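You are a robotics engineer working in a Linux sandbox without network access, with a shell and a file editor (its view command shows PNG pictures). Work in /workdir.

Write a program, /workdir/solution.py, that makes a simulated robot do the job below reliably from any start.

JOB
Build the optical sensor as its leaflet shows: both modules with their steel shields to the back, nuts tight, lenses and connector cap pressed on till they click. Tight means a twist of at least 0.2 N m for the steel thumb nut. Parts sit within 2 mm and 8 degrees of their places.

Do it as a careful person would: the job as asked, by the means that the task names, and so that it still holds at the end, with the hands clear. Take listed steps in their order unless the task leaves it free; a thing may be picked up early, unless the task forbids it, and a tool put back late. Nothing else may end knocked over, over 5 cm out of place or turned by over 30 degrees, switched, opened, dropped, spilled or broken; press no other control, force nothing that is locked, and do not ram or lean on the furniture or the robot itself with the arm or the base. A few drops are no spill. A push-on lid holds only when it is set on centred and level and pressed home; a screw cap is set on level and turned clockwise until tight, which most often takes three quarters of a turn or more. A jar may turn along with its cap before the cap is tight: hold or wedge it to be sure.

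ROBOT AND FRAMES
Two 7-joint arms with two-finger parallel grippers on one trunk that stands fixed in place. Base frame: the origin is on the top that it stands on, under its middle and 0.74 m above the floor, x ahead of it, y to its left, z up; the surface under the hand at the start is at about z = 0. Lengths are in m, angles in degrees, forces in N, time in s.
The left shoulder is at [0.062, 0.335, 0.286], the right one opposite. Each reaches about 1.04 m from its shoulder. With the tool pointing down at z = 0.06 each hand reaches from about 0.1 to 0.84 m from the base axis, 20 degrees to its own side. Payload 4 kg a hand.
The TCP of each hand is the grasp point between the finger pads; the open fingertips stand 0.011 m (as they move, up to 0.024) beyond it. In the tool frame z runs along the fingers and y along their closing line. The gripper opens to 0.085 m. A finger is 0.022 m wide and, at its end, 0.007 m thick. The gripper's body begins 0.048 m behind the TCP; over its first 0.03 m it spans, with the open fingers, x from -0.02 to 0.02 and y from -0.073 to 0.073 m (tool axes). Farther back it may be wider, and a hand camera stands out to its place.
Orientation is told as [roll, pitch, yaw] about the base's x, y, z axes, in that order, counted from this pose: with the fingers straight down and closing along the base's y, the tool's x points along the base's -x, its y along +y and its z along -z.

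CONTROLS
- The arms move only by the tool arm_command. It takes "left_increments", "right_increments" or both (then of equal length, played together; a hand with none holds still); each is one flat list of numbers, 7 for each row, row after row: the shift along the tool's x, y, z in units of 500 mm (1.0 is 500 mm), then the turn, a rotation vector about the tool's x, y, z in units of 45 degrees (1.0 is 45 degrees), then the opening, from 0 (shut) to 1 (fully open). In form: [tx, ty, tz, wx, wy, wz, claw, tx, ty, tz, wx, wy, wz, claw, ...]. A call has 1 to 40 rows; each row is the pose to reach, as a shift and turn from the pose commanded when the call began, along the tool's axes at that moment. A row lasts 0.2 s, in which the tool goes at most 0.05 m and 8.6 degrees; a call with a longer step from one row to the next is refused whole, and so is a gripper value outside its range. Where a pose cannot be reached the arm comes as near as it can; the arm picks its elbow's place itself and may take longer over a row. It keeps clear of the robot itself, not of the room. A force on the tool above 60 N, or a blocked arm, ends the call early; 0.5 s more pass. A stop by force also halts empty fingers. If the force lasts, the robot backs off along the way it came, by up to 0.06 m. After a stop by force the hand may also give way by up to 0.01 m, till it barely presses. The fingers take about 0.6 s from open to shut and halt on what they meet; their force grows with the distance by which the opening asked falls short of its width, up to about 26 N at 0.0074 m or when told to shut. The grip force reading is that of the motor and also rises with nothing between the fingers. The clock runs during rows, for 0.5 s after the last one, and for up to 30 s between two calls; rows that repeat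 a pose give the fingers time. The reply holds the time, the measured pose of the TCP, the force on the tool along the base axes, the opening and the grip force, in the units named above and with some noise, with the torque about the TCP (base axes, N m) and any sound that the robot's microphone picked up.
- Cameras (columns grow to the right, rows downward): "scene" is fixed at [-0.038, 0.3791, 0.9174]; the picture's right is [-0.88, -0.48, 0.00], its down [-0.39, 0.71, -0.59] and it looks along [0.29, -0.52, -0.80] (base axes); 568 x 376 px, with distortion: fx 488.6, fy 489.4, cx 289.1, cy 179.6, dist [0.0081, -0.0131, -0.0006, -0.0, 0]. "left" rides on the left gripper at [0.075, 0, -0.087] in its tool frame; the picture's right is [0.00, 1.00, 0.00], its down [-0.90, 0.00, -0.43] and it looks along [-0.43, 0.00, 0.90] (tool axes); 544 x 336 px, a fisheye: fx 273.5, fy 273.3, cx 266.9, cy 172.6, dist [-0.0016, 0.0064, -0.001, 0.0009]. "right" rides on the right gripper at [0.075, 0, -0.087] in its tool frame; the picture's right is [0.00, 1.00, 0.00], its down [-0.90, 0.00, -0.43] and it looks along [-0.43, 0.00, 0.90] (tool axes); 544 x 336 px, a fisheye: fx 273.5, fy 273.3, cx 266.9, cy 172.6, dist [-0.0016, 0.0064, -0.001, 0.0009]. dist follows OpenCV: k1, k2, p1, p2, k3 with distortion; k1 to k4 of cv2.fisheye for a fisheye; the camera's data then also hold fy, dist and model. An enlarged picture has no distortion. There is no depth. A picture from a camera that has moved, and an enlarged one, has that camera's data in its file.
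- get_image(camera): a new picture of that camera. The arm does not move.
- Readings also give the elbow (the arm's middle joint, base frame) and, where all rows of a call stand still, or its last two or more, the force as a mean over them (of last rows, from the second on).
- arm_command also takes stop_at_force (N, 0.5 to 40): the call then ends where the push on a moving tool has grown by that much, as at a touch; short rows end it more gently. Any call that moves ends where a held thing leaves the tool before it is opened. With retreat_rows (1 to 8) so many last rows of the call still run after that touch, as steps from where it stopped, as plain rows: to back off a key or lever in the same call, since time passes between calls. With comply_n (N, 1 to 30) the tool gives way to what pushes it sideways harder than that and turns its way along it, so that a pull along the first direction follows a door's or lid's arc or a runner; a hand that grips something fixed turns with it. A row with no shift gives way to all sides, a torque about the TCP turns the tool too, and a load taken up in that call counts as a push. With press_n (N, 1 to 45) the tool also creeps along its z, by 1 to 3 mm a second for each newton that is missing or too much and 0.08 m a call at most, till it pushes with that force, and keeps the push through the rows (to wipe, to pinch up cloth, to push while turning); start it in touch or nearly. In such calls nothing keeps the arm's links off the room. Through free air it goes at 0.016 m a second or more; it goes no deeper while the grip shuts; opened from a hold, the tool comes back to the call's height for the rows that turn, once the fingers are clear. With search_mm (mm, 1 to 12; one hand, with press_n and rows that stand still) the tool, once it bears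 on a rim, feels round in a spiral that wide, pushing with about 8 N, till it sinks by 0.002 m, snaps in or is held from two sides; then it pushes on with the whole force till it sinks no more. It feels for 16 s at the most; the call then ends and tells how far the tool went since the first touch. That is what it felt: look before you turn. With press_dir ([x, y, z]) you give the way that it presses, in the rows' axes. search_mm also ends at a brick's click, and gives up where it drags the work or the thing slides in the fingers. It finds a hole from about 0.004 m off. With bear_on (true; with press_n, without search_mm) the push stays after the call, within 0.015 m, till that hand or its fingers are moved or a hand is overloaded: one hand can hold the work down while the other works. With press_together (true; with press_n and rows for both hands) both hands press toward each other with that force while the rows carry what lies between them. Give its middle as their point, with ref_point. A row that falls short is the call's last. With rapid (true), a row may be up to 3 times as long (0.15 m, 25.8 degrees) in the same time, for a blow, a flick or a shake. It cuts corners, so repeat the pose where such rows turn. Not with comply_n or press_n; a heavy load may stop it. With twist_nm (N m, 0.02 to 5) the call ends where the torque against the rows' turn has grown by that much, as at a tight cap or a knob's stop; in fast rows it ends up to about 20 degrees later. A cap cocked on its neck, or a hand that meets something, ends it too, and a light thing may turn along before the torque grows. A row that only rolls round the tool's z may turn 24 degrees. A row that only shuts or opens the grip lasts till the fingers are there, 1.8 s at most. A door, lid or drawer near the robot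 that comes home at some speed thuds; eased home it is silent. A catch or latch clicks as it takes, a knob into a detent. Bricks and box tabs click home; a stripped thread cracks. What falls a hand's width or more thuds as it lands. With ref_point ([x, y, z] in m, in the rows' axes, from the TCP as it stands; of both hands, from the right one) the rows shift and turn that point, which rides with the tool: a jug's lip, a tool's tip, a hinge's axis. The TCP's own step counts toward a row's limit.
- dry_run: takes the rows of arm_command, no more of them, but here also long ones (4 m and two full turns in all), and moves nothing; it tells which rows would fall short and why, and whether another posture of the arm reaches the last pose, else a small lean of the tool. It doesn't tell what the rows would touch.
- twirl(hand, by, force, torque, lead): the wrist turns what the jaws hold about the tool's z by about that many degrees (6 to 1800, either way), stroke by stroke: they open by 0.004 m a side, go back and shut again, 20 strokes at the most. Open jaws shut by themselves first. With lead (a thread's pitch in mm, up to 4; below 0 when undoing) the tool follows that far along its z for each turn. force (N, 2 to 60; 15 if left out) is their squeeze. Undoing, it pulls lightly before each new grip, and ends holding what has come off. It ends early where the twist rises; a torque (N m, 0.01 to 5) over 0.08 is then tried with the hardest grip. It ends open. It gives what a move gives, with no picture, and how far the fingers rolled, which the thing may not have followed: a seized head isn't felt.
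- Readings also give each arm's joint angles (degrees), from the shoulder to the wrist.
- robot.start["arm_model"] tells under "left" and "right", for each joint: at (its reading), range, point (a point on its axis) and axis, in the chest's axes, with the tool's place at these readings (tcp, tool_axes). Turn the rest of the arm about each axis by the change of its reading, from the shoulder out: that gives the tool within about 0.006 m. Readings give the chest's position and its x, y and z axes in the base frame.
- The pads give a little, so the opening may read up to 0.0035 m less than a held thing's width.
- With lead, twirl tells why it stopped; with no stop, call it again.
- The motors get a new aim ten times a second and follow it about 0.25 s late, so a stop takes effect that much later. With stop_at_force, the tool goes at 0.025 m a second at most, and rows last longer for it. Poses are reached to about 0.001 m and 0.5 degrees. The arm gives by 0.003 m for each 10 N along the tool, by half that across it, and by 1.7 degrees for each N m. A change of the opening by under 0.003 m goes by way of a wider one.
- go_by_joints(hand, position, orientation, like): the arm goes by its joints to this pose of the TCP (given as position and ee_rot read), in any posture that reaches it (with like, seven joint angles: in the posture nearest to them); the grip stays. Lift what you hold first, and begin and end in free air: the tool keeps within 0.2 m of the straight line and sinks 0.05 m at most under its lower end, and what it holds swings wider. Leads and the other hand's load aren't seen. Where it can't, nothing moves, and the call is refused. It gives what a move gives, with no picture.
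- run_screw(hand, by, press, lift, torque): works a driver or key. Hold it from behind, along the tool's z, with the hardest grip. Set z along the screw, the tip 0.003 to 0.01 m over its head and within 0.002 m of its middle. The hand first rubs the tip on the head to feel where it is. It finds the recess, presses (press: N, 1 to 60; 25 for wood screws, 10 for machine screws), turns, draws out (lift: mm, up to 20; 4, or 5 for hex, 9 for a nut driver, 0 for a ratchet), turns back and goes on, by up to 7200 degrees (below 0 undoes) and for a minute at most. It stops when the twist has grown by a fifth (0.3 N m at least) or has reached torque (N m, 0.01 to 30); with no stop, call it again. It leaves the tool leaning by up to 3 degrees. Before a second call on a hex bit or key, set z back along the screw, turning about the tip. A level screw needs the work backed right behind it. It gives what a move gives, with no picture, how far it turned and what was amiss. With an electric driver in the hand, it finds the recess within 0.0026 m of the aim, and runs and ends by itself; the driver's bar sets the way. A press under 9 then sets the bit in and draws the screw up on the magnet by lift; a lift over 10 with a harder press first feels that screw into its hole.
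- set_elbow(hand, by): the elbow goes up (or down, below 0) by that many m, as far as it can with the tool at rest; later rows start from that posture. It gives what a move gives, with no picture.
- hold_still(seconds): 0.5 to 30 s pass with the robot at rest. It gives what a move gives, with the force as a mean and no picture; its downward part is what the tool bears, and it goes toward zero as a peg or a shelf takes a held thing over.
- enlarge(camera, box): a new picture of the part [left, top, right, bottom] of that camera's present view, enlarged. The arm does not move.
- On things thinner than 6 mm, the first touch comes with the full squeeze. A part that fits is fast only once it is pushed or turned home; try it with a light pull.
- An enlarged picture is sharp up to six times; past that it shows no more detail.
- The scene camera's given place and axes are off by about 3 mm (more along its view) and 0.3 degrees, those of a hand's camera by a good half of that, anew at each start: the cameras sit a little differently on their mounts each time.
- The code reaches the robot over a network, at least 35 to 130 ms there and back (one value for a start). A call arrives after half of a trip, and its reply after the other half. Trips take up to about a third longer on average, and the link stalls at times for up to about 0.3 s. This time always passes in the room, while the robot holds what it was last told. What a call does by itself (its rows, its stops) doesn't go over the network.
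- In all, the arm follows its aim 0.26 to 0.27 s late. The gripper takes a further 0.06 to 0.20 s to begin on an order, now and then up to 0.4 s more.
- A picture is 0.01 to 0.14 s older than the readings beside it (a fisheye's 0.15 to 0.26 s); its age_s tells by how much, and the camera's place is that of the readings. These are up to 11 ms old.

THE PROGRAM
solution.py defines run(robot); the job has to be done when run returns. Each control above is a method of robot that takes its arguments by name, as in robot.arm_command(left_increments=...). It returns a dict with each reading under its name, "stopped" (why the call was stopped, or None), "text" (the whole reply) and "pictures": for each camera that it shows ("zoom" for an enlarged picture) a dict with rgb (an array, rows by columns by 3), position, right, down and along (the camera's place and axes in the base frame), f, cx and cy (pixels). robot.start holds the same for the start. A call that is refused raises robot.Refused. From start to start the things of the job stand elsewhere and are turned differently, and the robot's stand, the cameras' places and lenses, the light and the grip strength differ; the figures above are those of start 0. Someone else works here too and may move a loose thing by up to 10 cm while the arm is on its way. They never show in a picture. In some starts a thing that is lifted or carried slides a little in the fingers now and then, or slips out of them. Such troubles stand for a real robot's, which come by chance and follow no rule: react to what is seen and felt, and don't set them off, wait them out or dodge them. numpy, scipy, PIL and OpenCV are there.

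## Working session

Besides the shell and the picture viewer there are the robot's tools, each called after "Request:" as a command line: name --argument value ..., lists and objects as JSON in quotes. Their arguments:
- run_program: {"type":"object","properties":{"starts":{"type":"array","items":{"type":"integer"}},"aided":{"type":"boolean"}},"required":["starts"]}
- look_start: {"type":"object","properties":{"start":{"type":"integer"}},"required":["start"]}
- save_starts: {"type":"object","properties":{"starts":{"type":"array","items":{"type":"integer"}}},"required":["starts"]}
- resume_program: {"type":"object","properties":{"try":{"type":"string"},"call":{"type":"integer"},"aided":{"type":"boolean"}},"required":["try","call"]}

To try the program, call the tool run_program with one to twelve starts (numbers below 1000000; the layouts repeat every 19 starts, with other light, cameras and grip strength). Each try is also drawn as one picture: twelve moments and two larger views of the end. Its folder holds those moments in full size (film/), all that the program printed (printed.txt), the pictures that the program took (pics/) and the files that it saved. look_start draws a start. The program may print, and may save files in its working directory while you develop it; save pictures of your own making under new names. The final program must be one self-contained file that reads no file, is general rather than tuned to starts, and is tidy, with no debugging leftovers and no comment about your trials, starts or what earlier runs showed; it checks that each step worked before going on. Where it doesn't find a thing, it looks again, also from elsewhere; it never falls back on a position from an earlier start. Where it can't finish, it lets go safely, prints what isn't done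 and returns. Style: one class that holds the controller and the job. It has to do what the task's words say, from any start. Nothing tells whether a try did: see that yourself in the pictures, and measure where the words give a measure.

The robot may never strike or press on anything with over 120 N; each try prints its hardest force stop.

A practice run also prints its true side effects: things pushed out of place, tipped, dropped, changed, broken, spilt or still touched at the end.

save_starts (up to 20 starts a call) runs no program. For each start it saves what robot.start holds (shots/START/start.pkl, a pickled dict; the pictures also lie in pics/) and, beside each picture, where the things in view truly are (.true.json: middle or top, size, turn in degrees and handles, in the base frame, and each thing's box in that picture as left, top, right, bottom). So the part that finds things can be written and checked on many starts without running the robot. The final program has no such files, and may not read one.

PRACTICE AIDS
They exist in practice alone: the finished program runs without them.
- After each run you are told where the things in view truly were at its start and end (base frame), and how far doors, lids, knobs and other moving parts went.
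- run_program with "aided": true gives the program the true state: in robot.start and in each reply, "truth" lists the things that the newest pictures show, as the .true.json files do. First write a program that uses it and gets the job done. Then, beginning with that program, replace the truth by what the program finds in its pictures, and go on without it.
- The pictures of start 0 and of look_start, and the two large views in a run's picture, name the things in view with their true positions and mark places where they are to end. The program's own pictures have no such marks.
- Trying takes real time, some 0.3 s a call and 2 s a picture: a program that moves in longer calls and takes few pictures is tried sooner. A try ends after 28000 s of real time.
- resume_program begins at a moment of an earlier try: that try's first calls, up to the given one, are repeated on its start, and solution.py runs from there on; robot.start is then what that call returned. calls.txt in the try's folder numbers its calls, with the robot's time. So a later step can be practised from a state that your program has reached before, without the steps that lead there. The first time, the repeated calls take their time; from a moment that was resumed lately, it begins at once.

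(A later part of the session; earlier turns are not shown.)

Request:
run_program --starts '[50,51,52,53,54,55,56,57,58,59,60,64]'

```text
start 50: the program ran to its end; ended at 1009 s after 406 calls; force stops 0; side effects: none; picture: runs/030_start50/film.png
truly, at the start (base frame, m): sensor base middle [0.367, -0.169, 0.028], turned -148.0 degrees; orange gasket middle [0.368, 0.155, 0.013], turned -100.0 degrees; circuit board middle [0.199, -0.176, 0.006], turned 154.0 degrees; light baffle middle [0.18, 0.236, 0.009], turned -60.0 degrees; sensor hood middle [0.389, -0.474, 0.015], turned 116.0 degrees; red emitter module middle [0.319, -0.07, 0.005], turned -168.0 degrees; yellow receiver module middle [0.359, -0.021, 0.005], turned -139.0 degrees; red lens barrel middle [0.225, -0.272, 0.009], turned 152.0 degrees; steel thumb nut middle [0.421, -0.339, 0.008], turned 136.0 degrees; yellow lens barrel middle [0.502, -0.28, 0.009], turned -128.0 degrees; steel thumb nut middle [0.264, -0.328, 0.008], turned 177.0 degrees; connector cap middle [0.304, -0.272, 0.009], turned 92.0 degrees; sensor leaflet middle [0.579, 0.004, 0.133], turned -92.0 degrees; gasket rest middle [0.368, 0.155, 0.005], turned -100.0 degrees
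truly, at the end (base frame, m): sensor base middle [0.366, -0.169, 0.028], turned -149.0 degrees; orange gasket middle [0.383, -0.16, 0.01], turned -149.0 degrees; circuit board middle [0.383, -0.159, 0.018], turned -149.0 degrees; light baffle middle [0.383, -0.159, 0.029], turned -149.0 degrees; sensor hood middle [0.384, -0.158, 0.028], turned -149.0 degrees; red emitter module middle [0.399, -0.149, 0.025], turned -149.0 degrees; yellow receiver module middle [0.367, -0.168, 0.025], turned -149.0 degrees; red lens barrel middle [0.4, -0.149, 0.048], turned 153.0 degrees; steel thumb nut middle [0.428, -0.132, 0.05], turned 128.0 degrees; yellow lens barrel middle [0.367, -0.168, 0.048], turned -46.0 degrees; steel thumb nut middle [0.338, -0.185, 0.05], turned 146.0 degrees; connector cap middle [0.307, -0.204, 0.021], turned 89.0 degrees
Setback: the cap doesn't show in its place
The sensor is built.

start 51: the program ran to its end; ended at 993 s after 400 calls; force stops 0; side effects: none; picture: runs/030_start51/film.png
truly, at the start (base frame, m): sensor base middle [0.315, -0.168, 0.028], turned -172.0 degrees; orange gasket middle [0.316, 0.021, 0.013], turned -101.0 degrees; circuit board middle [0.156, 0.064, 0.006], turned -166.0 degrees; light baffle middle [0.333, -0.373, 0.009], turned 70.0 degrees; sensor hood middle [0.197, -0.404, 0.015], turned 39.0 degrees; red emitter module middle [0.164, -0.208, 0.005], turned -115.0 degrees; yellow receiver module middle [0.315, 0.261, 0.005], turned -34.0 degrees; red lens barrel middle [0.448, -0.196, 0.009], turned 28.0 degrees; steel thumb nut middle [0.229, -0.075, 0.008], turned -73.0 degrees; yellow lens barrel middle [0.449, -0.434, 0.009], turned 172.0 degrees; steel thumb nut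 middle [0.206, -0.29, 0.008], turned 119.0 degrees; connector cap middle [0.398, -0.263, 0.009], turned 36.0 degrees; sensor leaflet middle [0.604, -0.086, 0.133], turned -89.0 degrees; gasket rest middle [0.316, 0.021, 0.005], turned -101.0 degrees
truly, at the end (base frame, m): sensor base middle [0.316, -0.168, 0.028], turned -172.0 degrees; orange gasket middle [0.334, -0.165, 0.01], turned -172.0 degrees; circuit board middle [0.335, -0.165, 0.018], turned -172.0 degrees; light baffle middle [0.335, -0.165, 0.029], turned -172.0 degrees; sensor hood middle [0.335, -0.165, 0.028], turned -171.0 degrees; red emitter module middle [0.354, -0.162, 0.025], turned -172.0 degrees; yellow receiver module middle [0.316, -0.168, 0.025], turned -172.0 degrees; red lens barrel middle [0.354, -0.162, 0.048], turned -6.0 degrees; steel thumb nut middle [0.283, -0.173, 0.05], turned -102.0 degrees; yellow lens barrel middle [0.317, -0.168, 0.048], turned -178.0 degrees; steel thumb nut middle [0.386, -0.158, 0.05], turned 73.0 degrees; connector cap middle [0.248, -0.177, 0.021], turned 57.0 degrees
The sensor is built.

start 52: the program ran to its end; ended at 1353 s after 536 calls; force stops 0; side effects: none; picture: runs/030_start52/film.png
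truly, at the start (base frame, m): sensor base middle [0.24, 0.003, 0.028], turned -112.0 degrees; orange gasket middle [0.324, 0.217, 0.013], turned -89.0 degrees; circuit board middle [0.16, -0.147, 0.006], turned -90.0 degrees; light baffle middle [0.124, 0.089, 0.009], turned 27.0 degrees; sensor hood middle [0.283, -0.391, 0.015], turned 40.0 degrees; red emitter module middle [0.267, 0.32, 0.005], turned 62.0 degrees; yellow receiver module middle [0.155, 0.378, 0.005], turned -145.0 degrees; red lens barrel middle [0.307, -0.129, 0.009], turned 104.0 degrees; steel thumb nut middle [0.075, -0.202, 0.008], turned -41.0 degrees; yellow lens barrel middle [0.285, -0.192, 0.009], turned 0.0 degrees; steel thumb nut middle [0.137, 0.144, 0.008], turned 64.0 degrees; connector cap middle [0.199, 0.163, 0.009], turned -85.0 degrees; sensor leaflet middle [0.508, 0.001, 0.133], turned -83.0 degrees; gasket rest middle [0.324, 0.217, 0.005], turned -89.0 degrees
truly, at the end (base frame, m): sensor base middle [0.241, 0.004, 0.028], turned -111.0 degrees; orange gasket middle [0.247, 0.022, 0.01], turned -111.0 degrees; sensor hood middle [0.249, 0.022, 0.028], turned -111.0 degrees; red emitter module middle [0.255, 0.04, 0.025], turned -111.0 degrees; red lens barrel middle [0.256, 0.04, 0.048], turned 102.0 degrees; steel thumb nut middle [0.229, -0.027, 0.05], turned -19.0 degrees; yellow lens barrel middle [0.242, 0.004, 0.048], turned -26.0 degrees; steel thumb nut middle [0.267, 0.071, 0.05], turned -44.0 degrees; connector cap middle [0.216, -0.06, 0.021], turned -69.0 degrees
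Setback: the first nut has left the fingers
The sensor is built.

start 53: the program ran to its end; ended at 1016 s after 421 calls; force stops 0; side effects: none; picture: runs/030_start53/film.png
truly, at the start (base frame, m): sensor base middle [0.44, 0.08, 0.028], turned 70.0 degrees; orange gasket middle [0.449, 0.398, 0.013], turned -72.0 degrees; circuit board middle [0.24, 0.502, 0.006], turned -128.0 degrees; light baffle middle [0.317, -0.098, 0.009], turned 44.0 degrees; sensor hood middle [0.118, 0.005, 0.015], turned -123.0 degrees; red emitter module middle [0.455, 0.297, 0.005], turned 5.0 degrees; yellow receiver module middle [0.196, 0.286, 0.005], turned 48.0 degrees; red lens barrel middle [0.393, -0.153, 0.009], turned -46.0 degrees; steel thumb nut middle [0.473, -0.094, 0.008], turned 47.0 degrees; yellow lens barrel middle [0.453, -0.201, 0.009], turned 3.0 degrees; steel thumb nut middle [0.197, 0.108, 0.008], turned 0.0 degrees; connector cap middle [0.292, -0.052, 0.009], turned -99.0 degrees; sensor leaflet middle [0.63, 0.156, 0.133], turned -91.0 degrees; gasket rest middle [0.449, 0.398, 0.005], turned -72.0 degrees
truly, at the end (base frame, m): sensor base middle [0.44, 0.08, 0.028], turned 70.0 degrees; orange gasket middle [0.433, 0.061, 0.01], turned -110.0 degrees; circuit board middle [0.433, 0.061, 0.018], turned 70.0 degrees; light baffle middle [0.433, 0.062, 0.029], turned 70.0 degrees; sensor hood middle [0.433, 0.061, 0.028], turned 70.0 degrees; red emitter module middle [0.427, 0.043, 0.025], turned 70.0 degrees; yellow receiver module middle [0.44, 0.079, 0.025], turned 70.0 degrees; red lens barrel middle [0.427, 0.043, 0.048], turned -31.0 degrees; steel thumb nut middle [0.451, 0.11, 0.05], turned 30.0 degrees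; yellow lens barrel middle [0.44, 0.079, 0.048], turned 29.0 degrees; steel thumb nut middle [0.416, 0.012, 0.05], turned 39.0 degrees; connector cap middle [0.463, 0.144, 0.021], turned -72.0 degrees
The sensor is built.

start 54: the program ran to its end; ended at 1045 s after 425 calls; force stops 0; side effects: none; picture: runs/030_start54/film.png
truly, at the start (base frame, m): sensor base middle [0.366, 0.025, 0.028], turned 19.0 degrees; orange gasket middle [0.419, 0.345, 0.013], turned -86.0 degrees; circuit board middle [0.452, 0.513, 0.006], turned -139.0 degrees; light baffle middle [0.339, 0.356, 0.009], turned 146.0 degrees; sensor hood middle [0.149, -0.149, 0.015], turned -146.0 degrees; red emitter module middle [0.307, 0.144, 0.005], turned -4.0 degrees; yellow receiver module middle [0.295, 0.218, 0.005], turned 8.0 degrees; red lens barrel middle [0.12, 0.026, 0.009], turned -109.0 degrees; steel thumb nut middle [0.443, 0.131, 0.008], turned -70.0 degrees; yellow lens barrel middle [0.4, -0.086, 0.009], turned -173.0 degrees; steel thumb nut middle [0.24, -0.02, 0.008], turned 79.0 degrees; connector cap middle [0.285, -0.088, 0.009], turned 105.0 degrees; gasket rest middle [0.419, 0.345, 0.005], turned -86.0 degrees; sensor leaflet middle [0.594, 0.201, 0.133], turned -96.0 degrees
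truly, at the end (base frame, m): sensor base middle [0.365, 0.025, 0.028], turned 17.0 degrees; orange gasket middle [0.346, 0.02, 0.01], turned -163.0 degrees; circuit board middle [0.347, 0.019, 0.018], turned 17.0 degrees; light baffle middle [0.347, 0.019, 0.029], turned 17.0 degrees; sensor hood middle [0.347, 0.019, 0.028], turned 17.0 degrees; red emitter module middle [0.328, 0.014, 0.025], turned 17.0 degrees; yellow receiver module middle [0.365, 0.024, 0.025], turned 17.0 degrees; red lens barrel middle [0.329, 0.014, 0.048], turned -59.0 degrees; steel thumb nut middle [0.297, 0.004, 0.05], turned -74.0 degrees; yellow lens barrel middle [0.365, 0.025, 0.048], turned 176.0 degrees; steel thumb nut middle [0.396, 0.035, 0.05], turned 88.0 degrees; connector cap middle [0.431, 0.045, 0.021], turned 98.0 degrees
Setback: the gasket has left the fingers
The sensor is built.

start 55: the program ran to its end; ended at 413 s after 213 calls; force stops 0; side effects: none; picture: runs/030_start55/film.png
truly, at the start (base frame, m): sensor base middle [0.183, 0.019, 0.028], turned 24.0 degrees; orange gasket middle [0.34, 0.056, 0.013], turned -67.0 degrees; circuit board middle [-0.005, 0.147, 0.006], turned 29.0 degrees; light baffle middle [0.125, 0.183, 0.009], turned 113.0 degrees; sensor hood middle [0.305, -0.216, 0.015], turned -74.0 degrees; red emitter module middle [0.124, 0.109, 0.005], turned 88.0 degrees; yellow receiver module middle [0.259, 0.185, 0.005], turned -154.0 degrees; red lens barrel middle [0.237, -0.085, 0.009], turned 154.0 degrees; steel thumb nut middle [0.307, -0.107, 0.008], turned 63.0 degrees; yellow lens barrel middle [-0.007, -0.27, 0.009], turned -13.0 degrees; steel thumb nut middle [0.353, -0.117, 0.008],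 turned -170.0 degrees; connector cap middle [0.218, -0.335, 0.009], turned -60.0 degrees; sensor leaflet middle [0.532, -0.049, 0.133], turned -90.0 degrees; gasket rest middle [0.34, 0.056, 0.005], turned -67.0 degrees
truly, at the end (base frame, m): sensor base middle [0.202, 0.043, 0.028], turned -120.0 degrees; orange gasket middle [0.212, 0.06, 0.011], turned -120.0 degrees; circuit board middle [-0.002, 0.14, 0.006], turned 34.0 degrees; light baffle middle [0.125, 0.183, 0.009], turned 113.0 degrees; sensor hood middle [0.305, -0.216, 0.015], turned -74.0 degrees; red emitter module middle [0.124, 0.109, 0.005], turned 88.0 degrees; yellow receiver module middle [0.259, 0.185, 0.005], turned -154.0 degrees; red lens barrel middle [0.237, -0.085, 0.009], turned 154.0 degrees; steel thumb nut middle [0.307, -0.107, 0.008], turned 63.0 degrees; yellow lens barrel middle [-0.007, -0.27, 0.009], turned -13.0 degrees; steel thumb nut middle [0.353, -0.117, 0.008], turned -170.0 degrees; connector cap middle [0.218, -0.335, 0.009], turned -60.0 degrees
Setback: the board has left the fingers
Setback: the arm has no clear way
Setback: the arm has no clear way
Setback: the arm has no clear way
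Setback: the arm has no clear way
Setback: the arm has no clear way
Setback: the arm has no clear way
Setback: the arm has no clear way
Setback: the arm has no clear way
Not built in: board, red module, yellow module, baffle, hood, first nut, second nut, red lens, yellow lens, cap

start 56: the program ran to its end; ended at 1148 s after 456 calls; force stops 0; side effects: none; picture: runs/030_start56/film.png
truly, at the start (base frame, m): sensor base middle [0.259, -0.023, 0.028], turned 69.0 degrees; orange gasket middle [0.329, 0.155, 0.013], turned -109.0 degrees; circuit board middle [0.158, 0.252, 0.006], turned -86.0 degrees; light baffle middle [0.2, -0.245, 0.009], turned -104.0 degrees; sensor hood middle [0.396, -0.194, 0.015], turned 85.0 degrees; red emitter module middle [0.089, 0.182, 0.005], turned -45.0 degrees; yellow receiver module middle [0.113, 0.073, 0.005], turned 150.0 degrees; red lens barrel middle [0.242, -0.308, 0.009], turned -29.0 degrees; steel thumb nut middle [0.298, -0.413, 0.008], turned -174.0 degrees; yellow lens barrel middle [0.278, -0.472, 0.009], turned -128.0 degrees; steel thumb nut middle [0.312, -0.203, 0.008], turned -14.0 degrees; connector cap middle [0.232, -0.369, 0.009], turned -36.0 degrees; sensor leaflet middle [0.574, 0.068, 0.133], turned -91.0 degrees; gasket rest middle [0.329, 0.155, 0.005], turned -109.0 degrees
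truly, at the end (base frame, m): sensor base middle [0.258, -0.022, 0.028], turned 69.0 degrees; orange gasket middle [0.251, -0.04, 0.01], turned -111.0 degrees; circuit board middle [0.251, -0.04, 0.018], turned 69.0 degrees; light baffle middle [0.251, -0.039, 0.029], turned -111.0 degrees; sensor hood middle [0.251, -0.04, 0.028], turned 69.0 degrees; red emitter module middle [0.244, -0.057, 0.025], turned 69.0 degrees; yellow receiver module middle [0.257, -0.022, 0.025], turned 69.0 degrees; red lens barrel middle [0.244, -0.057, 0.048], turned -17.0 degrees; steel thumb nut middle [0.27, 0.009, 0.05], turned 66.0 degrees; yellow lens barrel middle [0.258, -0.022, 0.048], turned -99.0 degrees; steel thumb nut middle [0.233, -0.089, 0.05], turned -33.0 degrees; connector cap middle [0.282, 0.042, 0.021], turned -5.0 degrees
The sensor is built.

start 57: the program ran to its end; ended at 1191 s after 470 calls; force stops 0; side effects: none; picture: runs/030_start57/film.png
truly, at the start (base frame, m): sensor base middle [0.372, -0.174, 0.028], turned -137.0 degrees; orange gasket middle [0.307, 0.025, 0.013], turned -100.0 degrees; circuit board middle [0.334, 0.237, 0.006], turned -51.0 degrees; light baffle middle [0.377, 0.128, 0.009], turned 164.0 degrees; sensor hood middle [0.459, -0.464, 0.015], turned -134.0 degrees; red emitter module middle [0.216, -0.102, 0.005], turned 159.0 degrees; yellow receiver module middle [0.103, 0.059, 0.005], turned 103.0 degrees; red lens barrel middle [0.232, -0.299, 0.009], turned -30.0 degrees; steel thumb nut middle [0.299, -0.425, 0.008], turned 6.0 degrees; yellow lens barrel middle [0.446, -0.294, 0.009], turned 39.0 degrees; steel thumb nut middle [0.153, -0.138, 0.008], turned 122.0 degrees; connector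 cap middle [0.18, -0.255, 0.009], turned 157.0 degrees; gasket rest middle [0.307, 0.025, 0.005], turned -100.0 degrees; sensor leaflet middle [0.633, -0.108, 0.133], turned -90.0 degrees
truly, at the end (base frame, m): sensor base middle [0.372, -0.174, 0.028], turned -137.0 degrees; orange gasket middle [0.385, -0.161, 0.01], turned -137.0 degrees; circuit board middle [0.386, -0.161, 0.018], turned -137.0 degrees; light baffle middle [0.386, -0.16, 0.029], turned 44.0 degrees; sensor hood middle [0.386, -0.161, 0.028], turned -136.0 degrees; red emitter module middle [0.399, -0.148, 0.025], turned -137.0 degrees; yellow receiver module middle [0.372, -0.174, 0.025], turned -137.0 degrees; red lens barrel middle [0.4, -0.148, 0.048], turned -43.0 degrees; steel thumb nut middle [0.424, -0.126, 0.05], turned -12.0 degrees; yellow lens barrel middle [0.372, -0.174, 0.048], turned 47.0 degrees; steel thumb nut middle [0.348, -0.197, 0.05], turned 131.0 degrees; connector cap middle [0.322, -0.221, 0.021], turned -175.0 degrees
Setback: the board isn't where it was
Setback: the baffle has left the fingers
The sensor is built.

start 58: the program ran to its end; ended at 1055 s after 430 calls; force stops 0; side effects: none; picture: runs/030_start58/film.png
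truly, at the start (base frame, m): sensor base middle [0.163, -0.03, 0.028], turned 156.0 degrees; orange gasket middle [0.278, 0.145, 0.013], turned -80.0 degrees; circuit board middle [0.102, 0.163, 0.006], turned -133.0 degrees; light baffle middle [0.39, 0.026, 0.009], turned 67.0 degrees; sensor hood middle [0.325, -0.204, 0.015], turned 157.0 degrees; yellow receiver module middle [0.151, 0.09, 0.005], turned -82.0 degrees; red lens barrel middle [0.123, -0.138, 0.009], turned -87.0 degrees; steel thumb nut middle [0.317, -0.076, 0.008], turned 72.0 degrees; yellow lens barrel middle [0.204, -0.287, 0.009], turned -99.0 degrees; steel thumb nut middle [0.203, -0.227, 0.008], turned -48.0 degrees; connector cap middle [0.248, -0.435, 0.009], turned 122.0 degrees; sensor leaflet middle [0.533, -0.083, 0.133], turned -90.0 degrees; gasket rest middle [0.278, 0.145, 0.005], turned -80.0 degrees
truly, at the end (base frame, m): sensor base middle [0.279, 0.002, 0.028], turned -151.0 degrees; orange gasket middle [0.297, 0.011, 0.01], turned -152.0 degrees; light baffle middle [0.297, 0.011, 0.029], turned 29.0 degrees; sensor hood middle [0.296, 0.012, 0.028], turned -151.0 degrees; red lens barrel middle [0.313, 0.021, 0.048], turned -81.0 degrees; steel thumb nut middle [0.342, 0.036, 0.05], turned 6.0 degrees; yellow lens barrel middle [0.28, 0.003, 0.048], turned -35.0 degrees; steel thumb nut middle [0.251, -0.014, 0.05], turned -73.0 degrees; connector cap middle [0.219, -0.031, 0.021], turned 65.0 degrees
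The sensor is built.

start 59: the program ran to its end; ended at 1304 s after 513 calls; force stops 0; side effects: none; picture: runs/030_start59/film.png
truly, at the start (base frame, m): sensor base middle [0.378, -0.415, 0.028], turned -45.0 degrees; orange gasket middle [0.46, 0.095, 0.013], turned -117.0 degrees; circuit board middle [0.169, 0.014, 0.006], turned 93.0 degrees; light baffle middle [0.379, -0.064, 0.009], turned 54.0 degrees; sensor hood middle [0.456, -0.2, 0.015], turned 111.0 degrees; red emitter module middle [0.353, -0.147, 0.005], turned -162.0 degrees; yellow receiver module middle [0.115, 0.233, 0.005], turned 162.0 degrees; red lens barrel middle [0.164, -0.283, 0.009], turned 69.0 degrees; steel thumb nut middle [0.242, -0.544, 0.008], turned -68.0 degrees; yellow lens barrel middle [0.184, -0.234, 0.009], turned 145.0 degrees; steel thumb nut middle [0.309, -0.218, 0.008], turned 15.0 degrees; connector cap middle [0.459, -0.07, 0.009], turned 149.0 degrees; sensor leaflet middle [0.635, -0.104, 0.133], turned -90.0 degrees; gasket rest middle [0.46, 0.095, 0.005], turned -117.0 degrees
truly, at the end (base frame, m): sensor base middle [0.377, -0.416, 0.028], turned -46.0 degrees; orange gasket middle [0.365, -0.401, 0.01], turned 134.0 degrees; circuit board middle [0.364, -0.401, 0.018], turned -46.0 degrees; light baffle middle [0.364, -0.401, 0.029], turned -45.0 degrees; sensor hood middle [0.365, -0.402, 0.028], turned -46.0 degrees; red emitter module middle [0.35, -0.388, 0.025], turned -46.0 degrees; red lens barrel middle [0.351, -0.388, 0.048], turned 57.0 degrees; steel thumb nut middle [0.4, -0.439, 0.05], turned -38.0 degrees; yellow lens barrel middle [0.378, -0.415, 0.048], turned 164.0 degrees; steel thumb nut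 middle [0.328, -0.364, 0.05], turned -40.0 degrees; connector cap middle [0.425, -0.465, 0.021], turned 132.0 degrees
Setback: the gasket has left the fingers
Setback: the fingers didn't close on the gasket as they should
Setback: the gasket has left the fingers
The sensor is built.

start 60: the program ran to its end; ended at 1193 s after 463 calls; force stops 0; side effects: none; picture: runs/030_start60/film.png
truly, at the start (base frame, m): sensor base middle [0.41, -0.082, 0.028], turned -79.0 degrees; orange gasket middle [0.307, 0.185, 0.013], turned -75.0 degrees; circuit board middle [0.171, 0.236, 0.006], turned -83.0 degrees; light baffle middle [0.306, 0.088, 0.009], turned 120.0 degrees; sensor hood middle [0.265, -0.274, 0.015], turned 31.0 degrees; red emitter module middle [0.315, 0.351, 0.005], turned 51.0 degrees; yellow receiver module middle [0.116, 0.08, 0.005], turned -179.0 degrees; red lens barrel middle [0.3, 0.015, 0.009], turned 169.0 degrees; steel thumb nut middle [0.354, -0.479, 0.008], turned 10.0 degrees; yellow lens barrel middle [0.296, -0.402, 0.009], turned -82.0 degrees; steel thumb nut middle [0.252, -0.375, 0.008], turned -4.0 degrees; connector cap middle [0.245, -0.027, 0.009], turned 63.0 degrees; sensor leaflet middle [0.587, 0.027, 0.133], turned -90.0 degrees; gasket rest middle [0.307, 0.185, 0.005], turned -75.0 degrees
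truly, at the end (base frame, m): sensor base middle [0.41, -0.082, 0.028], turned -79.0 degrees; orange gasket middle [0.406, -0.063, 0.01], turned -79.0 degrees; circuit board middle [0.406, -0.063, 0.018], turned -79.0 degrees; light baffle middle [0.406, -0.064, 0.029], turned 101.0 degrees; sensor hood middle [0.407, -0.063, 0.028], turned -79.0 degrees; red emitter module middle [0.403, -0.045, 0.025], turned -79.0 degrees; red lens barrel middle [0.403, -0.044, 0.048], turned 119.0 degrees; steel thumb nut middle [0.416, -0.114, 0.05], turned 40.0 degrees; yellow lens barrel middle [0.411, -0.082, 0.048], turned -85.0 degrees; steel thumb nut middle [0.396, -0.012, 0.05], turned -64.0 degrees; connector cap middle [0.424, -0.149, 0.021], turned 67.0 degrees
The sensor is built.

start 64: the program ran to its end; ended at 2087 s after 781 calls; force stops 0; side effects: none; picture: runs/030_start64/film.png
truly, at the start (base frame, m): sensor base middle [0.234, 0.059, 0.028], turned -32.0 degrees; orange gasket middle [0.319, 0.214, 0.013], turned -88.0 degrees; circuit board middle [0.164, 0.309, 0.006], turned -154.0 degrees; light baffle middle [0.277, 0.345, 0.009], turned 112.0 degrees; sensor hood middle [0.295, -0.366, 0.015], turned 28.0 degrees; red emitter module middle [0.19, 0.183, 0.005], turned -168.0 degrees; yellow receiver module middle [0.427, 0.25, 0.005], turned 170.0 degrees; red lens barrel middle [0.278, -0.213, 0.009], turned 15.0 degrees; steel thumb nut middle [0.181, -0.323, 0.008], turned -173.0 degrees; yellow lens barrel middle [0.249, -0.105, 0.009], turned -9.0 degrees; steel thumb nut middle [0.205, -0.454, 0.008], turned 121.0 degrees; connector cap middle [0.386, -0.276, 0.009], turned 164.0 degrees; sensor leaflet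 middle [0.524, -0.002, 0.133], turned -91.0 degrees; gasket rest middle [0.319, 0.214, 0.005], turned -88.0 degrees
truly, at the end (base frame, m): sensor base middle [0.234, 0.06, 0.028], turned -34.0 degrees; orange gasket middle [0.217, 0.07, 0.01], turned -34.0 degrees; circuit board middle [0.217, 0.07, 0.018], turned -34.0 degrees; light baffle middle [0.217, 0.071, 0.029], turned 146.0 degrees; sensor hood middle [0.217, 0.071, 0.028], turned -34.0 degrees; red emitter module middle [0.201, 0.081, 0.025], turned -34.0 degrees; yellow receiver module middle [0.233, 0.06, 0.025], turned -34.0 degrees; red lens barrel middle [0.202, 0.081, 0.048], turned 68.0 degrees; steel thumb nut middle [0.174, 0.1, 0.05], turned 96.0 degrees; yellow lens barrel middle [0.233, 0.06, 0.048], turned 11.0 degrees; steel thumb nut middle [0.261, 0.041, 0.05], turned -139.0 degrees; connector cap middle [0.29, 0.021, 0.021], turned 116.0 degrees
Setback: the yellow module has left the fingers
Setback: the second nut has left the fingers
Setback: the second nut has left the fingers
Setback: the second nut has left the fingers
The sensor is built.
```

```bash
cd /workdir; python3 tools/ex.py 030; grep -c REFUSED runs/030*/log.txt | tr '\n' ' '; grep -h "twi.*rose" runs/030*/log.txt | grep -o "'torque': [0-9.]*" | sort | uniq -c
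```

```text
== 030_start50
cap: R0 !#379 the cap doesn't show in its place")! E(v99 0.88 t2 z12 d1) reseat R0
end:  | cpu 73.5
== 030_start51
end:  | cpu 55.0
== 030_start52
first nut: R0 !#317 the first nut has left the fingers! E(v77 0.93 t177 z-1 d188) R44 P(85/50) E(v81 0.91 t92 z1 d191) R22 P(25/50) E(v85 1.00 t0 z0 d196) R0
end:  | cpu 270.
== 030_start53
end:  | cpu 105.
== 030_start54
gasket: S L0 !#62 the gasket has left the fingers! E(v28 0.92 t5 z1 d249) L5 P(0/0) E(v32 1.00 t0 z0 d222) L0
end:  | cpu 85.9
== 030_start55
end:  R15 !#108 the board has left the fingers! !#122 the arm has no clear way! S !#129 the arm has no clear way! !#136 the arm has no clear way! S !#166 the arm has no clear way! !#173 the arm has no clear way! !#180 the arm has no clear way! S !#210 the arm has no clear way! | cpu 165.
== 030_start56
end:  | cpu 133.
== 030_start57
board: R0 !#83 the board isn't where it was")! E(v34 0.93 t0 z0 d388) R0
baffle: R0 !#189 the baffle has left the fingers! E(v56 0.98 t90 z1 d134) R15 P(160/55) E(v60 0.85 t0 z0 d145) R0
end:  | cpu 134.
== 030_start58
end:  | cpu 137.
== 030_start59
gasket: S R0 !#61 the gasket has left the fingers! E(v28 1.00 t0 z0 d71) R0 !#83 the fingers didn't close on the gasket as they should")! S E(v50 1.00 t0 z-2 d107) R0 !#126 the gasket has left the fingers! E(v54 1.00 t0 z-1 d109) R0
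end:  | cpu 201.
== 030_start60
end:  | cpu 209.
== 030_start64
yellow module: R0 !#160 the yellow module has left the fingers! E(v48 0.48 t105 z-6 d112) S E(v106 0.46 t117 z7 d2) E(v110 0.98 t168 z-0 d109) L32 P(105/45) E(v114 0.76 t90 z0 d109) L15 P(45/45) E(v118 1.00 t1 z-0 d107) R0
second nut: L30 P(0/30) L0 !#538 the second nut has left the fingers! E(v159 0.62 t79 z-3 d65) L34 P(0/45) E(v163 0.90 t92 z1 d125) L32 P(15/45) E(v167 0.96 t0 z0 d130) L0 !#619 the second nut has left the fingers! S E(v189 0.96 t0 z1 d131) L0 !#661 the second nut has left the fingers! E(v193 0.96 t0 z0 d132) L0
end:  | cpu 591.
runs/030_start50/log.txt:0 runs/030_start51/log.txt:0 runs/030_start52/log.txt:0 runs/030_start53/log.txt:0 runs/030_start54/log.txt:0 runs/030_start55/log.txt:0 runs/030_start56/log.txt:0 runs/030_start57/log.txt:0 runs/030_start58/log.txt:0 runs/030_start59/log.txt:0 runs/030_start60/log.txt:0 runs/030_start64/log.txt:0      22 'torque': 0.3
```

```bash
cd /workdir && grep -B12 -A22 -m1 SETBACK runs/030_start55/log.txt | cut -c1-190; echo; grep -B9 -A16 -m1 SETBACK runs/030_start50/log.txt | cut -c1-190
```

```text
  182 #96    . go_ l  [429.  265.5 579. ] F [1.1, 0.0, -0.1] w64.8 g0  
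  184 #97    . arm l  [429.4 265.2 578.9] F [0.0, -0.1, 0.0] w0.1 g24  
  185 #98    . arm r  [ 429.8 -264.8  579.1] F [-0.1, 0.4, 0.2] w81.8 g0  
  188 #99    . go_ r  [498.5 -50.2 339.7] F [-0.7, -0.1, 0.7] w82.2 g0  
  192 #100    . go_ r  [ -5.6 148.2  88.4] F [0.0, 0.0, 0.1] w81.9 g0  
  193 #102 spot board v34 s=0.98 moved [-0.3 -2.8 -0.2] 
  194 #103    . arm r  [ -4.7 144.6  88.7] F [-0.6, 0.2, -0.6] w81.9 g0  
  196 #104    . arm r {'stop_at_force': 5} [ -4.2 144.7  49.1] F [-0.8, -0.5, 0.2] w81.8 g0  
  199 #105    . arm r {'stop_at_force': 4} [ -3.4 145.3  18.8] F [0.3, 0.3, -0.5] w81.8 g0  
  201 #106    . arm r  [ -3.1 145.5  18.9] F [-0.3, -0.4, 0.1] w71.9 g30  
  202 #107    . arm r  [ -4.9 145.7  29.4] F [-0.2, -0.4, -0.7] w71.9 g29  
  204 #108    . arm r  [ -4.4 144.6  86.8] F [-0.1, -0.6, -0.2] w0.0 g24  stopped in row 3 (right hand): the held thing left the tool; the commanded pose is now the measured one
  204 #108 SETBACK RuntimeError('the board has left the fingers')
  206 #109    . arm r  [ -4.7 145.4 112.1] F [0.1, 1.0, -0.6] w0.0 g24  
  207 #110    . arm r  [ -4.5 144.6 137.2] F [-0.1, -0.1, -0.8] w0.0 g24  
  208 #111    . arm r  [ -4.5 143.9 146.6] F [0.4, -0.1, -0.4] w0.0 g24  
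  211 #112    . go_ r  [183.3  61.4 199.9] F [0.2, 0.3, -0.3] w0.0 g24  
  214 #113    . go_ r  [ 429.7 -265.1  579. ] F [-0.1, -0.5, 0.1] w0.0 g24  
  215 #114    . arm r  [ 429.6 -265.1  579.1] F [-0.1, -0.4, -0.3] w0.0 g24  
  216 #115    . arm l  [429.4 265.2 578.9] F [-0.1, -0.3, 0.1] w85.2 g0  
  221 #116    . go_ l  [194.7  61.9 199.7] F [-0.6, -0.3, 0.5] w85.2 g0  
  225 #117    . go_ l  [-17.5 153.  146.2] F [-0.6, 0.5, 0.6] w85.2 g0  
  230 #120    . go_ l  [-17.9 137.9 145.4] F [0.1, -0.5, -0.3] w85.2 g0  
  231 #122 SETBACK RuntimeError('the arm has no clear way')
  231 #122 survey ['base']
  231 #122 surveyed v37..36
  236 #123    . arm l  [-17.8 137.9 145.5] F [0.5, -0.1, -0.4] w85.2 g0  
  240 #124    . go_ l  [-17.8 152.1 146.1] F [-0.1, 0.2, -0.1] w85.2 g0  
  245 #127    . go_ l  [-17.6 137.9 145.6] F [-0.5, -0.4, 0.0] w85.2 g0  
  246 #129 SETBACK RuntimeError('the arm has no clear way')
  248 #130    . arm l  [-17.6 137.9 145.6] F [-0.2, -0.5, -0.1] w85.2 g0  
  252 #131    . go_ l  [-18.  153.  145.4] F [0.3, 0.4, 0.6] w85.2 g0  
  257 #134    . go_ l  [-18.  138.3 146.1] F [-0.5, 0.4, 0.2] w85.2 g0  
  258 #136 SETBACK RuntimeError('the arm has no clear way')
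  258 #136 survey ['base']

  914 #370    . arm r  [ 305.7 -203.3  102.2] F [-0.1, -0.2, 0.2] w18.7 g34  
  915 #372 grip cap v97 s=0.95 [ 0.4  0.3 -0.3] [-0.1  1.  -0. ] 
  918 #373    . arm r {'stop_at_force': 4} [ 307.2 -204.    55.2] F [-0.9, 0.0, 0.5] w18.7 g34  
  921 #374    . arm r {'stop_at_force': 8} [ 306.7 -204.1   44.4] F [0.5, -0.6, -2.9] w18.7 g34 snap stopped in row 10 (right hand): the force on the tool changed by as much as was asked; th
  921 #374 lowered cap: home True height [1.5]
  922 #375    . arm r  [ 306.2 -203.6   45.5] F [-0.2, -0.4, -0.1] w27.8 g0  
  923 #376    . arm r  [ 306.7 -204.3   69.4] F [-0.1, 0.0, 0.9] w27.8 g0  
  924 #377    . arm r  [ 307.2 -203.8   95.1] F [0.1, 1.4, 0.4] w27.8 g0  
  925 #379 inspect cap v98 s=0.87/0.75 base [-0.8 -0.   0.1] own [ 2.2 -0.2 -6.5]  
  925 #379 SETBACK RuntimeError("the cap doesn't show in its place")
  928 #380    . arm r  [ 307.8 -204.4  120.3] F [0.2, -0.2, -0.4] w27.8 g0  
  928 #381    . arm r  [ 306.2 -205.   127.5] F [-0.3, 0.0, -0.5] w27.8 g0  
  930 #382    . arm r  [ 306.3 -205.   127.3] F [-0.5, 0.0, 0.1] w85.2 g0  
  938 #383    . go_ r  [ 292.8 -200.6  126.7] F [0.0, -0.3, -0.6] w85.2 g0  
  945 #386    . go_ r  [ 310.4 -189.8  126.8] F [-0.2, -0.4, -0.5] w85.2 g0  
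  951 #389    . go_ r  [ 321.4 -207.7  126.6] F [0.0, -0.3, -0.5] w85.2 g0  
  958 #392    . go_ r  [ 302.8 -218.7  126.5] F [-0.2, 0.3, -0.4] w85.2 g0  
  959 #394 EXAM cap v99 s=0.88 tilt 2 low 12 rel [0.5 0.7 0.9]  
  959 #394 RESEAT cap
  959 #394 PICK cap right lean 0 open 29 from [ 307.1 -205.    12. ]
  982 #395    . arm r  [ 302.9 -218.7  126.5] F [-0.7, 0.4, -0.2] w29.0 g0  
  990 #396    . go_ r  [ 307.3 -205.1  100.8] F [-0.3, -0.1, -0.4] w29.0 g0  
  991 #397    . arm r  [ 307.2 -205.1  100.7] F [-0.1, 0.5, 0.3] w29.0 g0  
  992 #398    . arm r {'stop_at_force': 5} [ 306.8 -205.    74. ] F [0.3, 0.3, 0.4] w29.0 g0  
  996 #399    . arm r {'stop_at_force': 4} [ 307.  -205.    43.1] F [0.4, 0.1, 0.1] w29.0 g0  
  997 #400    . arm r  [ 306.6 -204.6   43.4] F [-1.1, 2.3, -0.3] w20.0 g34  
```

```bash
cd /workdir && grep -B5 "SETBACK" runs/030_start64/log.txt runs/030_start59/log.txt -h | cut -c1-200
```

```text
  291 #156 spot yellow module v47 s=0.99 moved [ 0.2 -0.4 -0. ] 
  293 #157    . arm r  [426.7 249.3  29. ] F [0.1, 0.1, 1.7] w15.4 g31  
  295 #158    . arm r  [426.9 249.3  37.5] F [-0.3, 0.0, -0.1] w15.4 g31  
  296 #159    . arm r  [426.7 249.8  98.2] F [0.5, -0.3, -0.6] w15.4 g30  
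  305 #160    . go_ r  [213.7  28.4  99.5] F [0.8, -0.6, 0.0] w0.0 g25  stopped (right hand): the held thing left the tool; the commanded pose is now the measured one
  305 #160 SETBACK RuntimeError('the yellow module has left the fingers')
--
 1291 #534 spot second nut v158 s=0.98 moved [0.4 0.  8.5] 
 1292 #535    . arm l  [ 199.8 -300.8   28.2] F [0.4, -0.7, 0.3] w24.8 g31  
 1294 #536    . arm l  [ 199.9 -300.8   38.6] F [0.5, -0.8, -0.6] w24.8 g31  
 1295 #537    . arm l  [ 200.1 -300.4   98.5] F [0.1, -0.4, -0.6] w24.8 g30  
 1299 #538    . go_ l  [297.9  61.1 101.1] F [0.3, 1.6, 1.0] w0.1 g20  stopped (left hand): the held thing left the tool; the commanded pose is now the measured one
 1299 #538 SETBACK RuntimeError('the second nut has left the fingers')
--
 1576 #615    . arm l  [340.  -61.5  98. ] F [0.1, -0.5, -0.7] w40.5 g0  
 1578 #616    . arm l {'stop_at_force': 5} [340.5 -61.5  57.4] F [-0.1, -0.5, 0.7] w40.5 g0  
 1582 #617    . arm l {'stop_at_force': 4} [340.2 -62.1  28.9] F [0.8, 0.2, -0.1] w40.5 g0  
 1583 #618    . arm l  [340.1 -62.   28.8] F [-0.8, 0.1, 0.5] w24.7 g31  
 1586 #619    . arm l  [339.9 -61.2  82. ] F [0.6, 0.9, 0.0] w0.0 g22  stopped in row 13 (left hand): the held thing left the tool; the commanded pose is now the measured one
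 1586 #619 SETBACK RuntimeError('the second nut has left the fingers')
--
 1676 #657    . arm l  [337.7 -62.6  98.1] F [-0.3, -0.3, 0.3] w40.2 g0  
 1678 #658    . arm l {'stop_at_force': 5} [338.  -62.4  57.5] F [-0.6, 0.3, 0.3] w40.2 g0  
 1681 #659    . arm l {'stop_at_force': 4} [337.3 -62.8  27.8] F [-0.1, 0.1, 0.6] w40.2 g0  
 1683 #660    . arm l  [337.2 -62.8  27.9] F [-0.5, -0.3, -0.4] w24.5 g31  
 1686 #661    . arm l  [337.2 -62.5  77. ] F [-0.3, -0.1, 0.3] w0.1 g22  stopped in row 12 (left hand): the held thing left the tool; the commanded pose is now the measured one
 1686 #661 SETBACK RuntimeError('the second nut has left the fingers')
--
  109 #57    . arm r  [459.3  95.4  29.4] F [1.1, 0.5, 0.1] w56.1 g27  
  110 #58    . arm r  [459.6  94.1  39.9] F [-0.4, -0.1, -0.5] w56.1 g27  
  112 #59    . arm r  [460.1  94.9  90.7] F [0.5, 0.0, 0.2] w56.1 g27  
  115 #60    . go_ r  [ 466.2 -274.5  200.4] F [-0.6, -0.3, 0.1] w56.1 g27  
  118 #61    . go_ r  [ 313.4 -463.7   94.4] F [-0.6, -0.5, 0.3] w0.2 g21  stopped (right hand): the held thing left the tool; the commanded pose is now the measured one
  118 #61 SETBACK RuntimeError('the gasket has left the fingers')
--
  171 #79    . arm r  [ 363.8 -496.    95. ] F [-0.4, 0.2, 0.6] w33.4 g0  
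  173 #80    . arm r {'stop_at_force': 5} [ 364.4 -496.2   54.8] F [0.5, 0.2, 0.4] w33.4 g0  
  176 #81    . arm r {'stop_at_force': 4} [ 364.1 -496.1   28.1] F [0.0, 0.4, 1.4] w33.4 g0  stopped in row 12 (right hand): the force on the tool changed by as much as was asked; the commanded pose n
  178 #82    . arm r  [ 364.8 -496.2   28.8] F [1.0, 0.3, 1.7] w0.0 g22  
  179 #83    . arm r  [ 363.9 -496.2   28. ] F [-0.3, 0.3, 0.4] w34.1 g0  
  179 #83 SETBACK RuntimeError("the fingers didn't close on the gasket as they should")
--
  262 #122    . arm r  [ 291.3 -480.4   90.6] F [-0.2, 0.4, -0.4] w72.4 g0  
  264 #123    . arm r {'stop_at_force': 5} [ 290.9 -479.9   49.9] F [-0.4, -0.6, -0.6] w72.4 g0  
  267 #124    . arm r {'stop_at_force': 4} [ 291.9 -479.7   20.3] F [0.0, -0.2, -0.2] w72.4 g0  
  269 #125    . arm r  [ 291.7 -480.    20.1] F [0.0, 0.4, -0.3] w55.8 g27  
  271 #126    . arm r  [ 291.1 -479.5   55.2] F [0.5, -0.1, -0.8] w0.0 g19  stopped in row 9 (right hand): the held thing left the tool; the commanded pose is now the measured one
  271 #126 SETBACK RuntimeError('the gasket has left the fingers')
```

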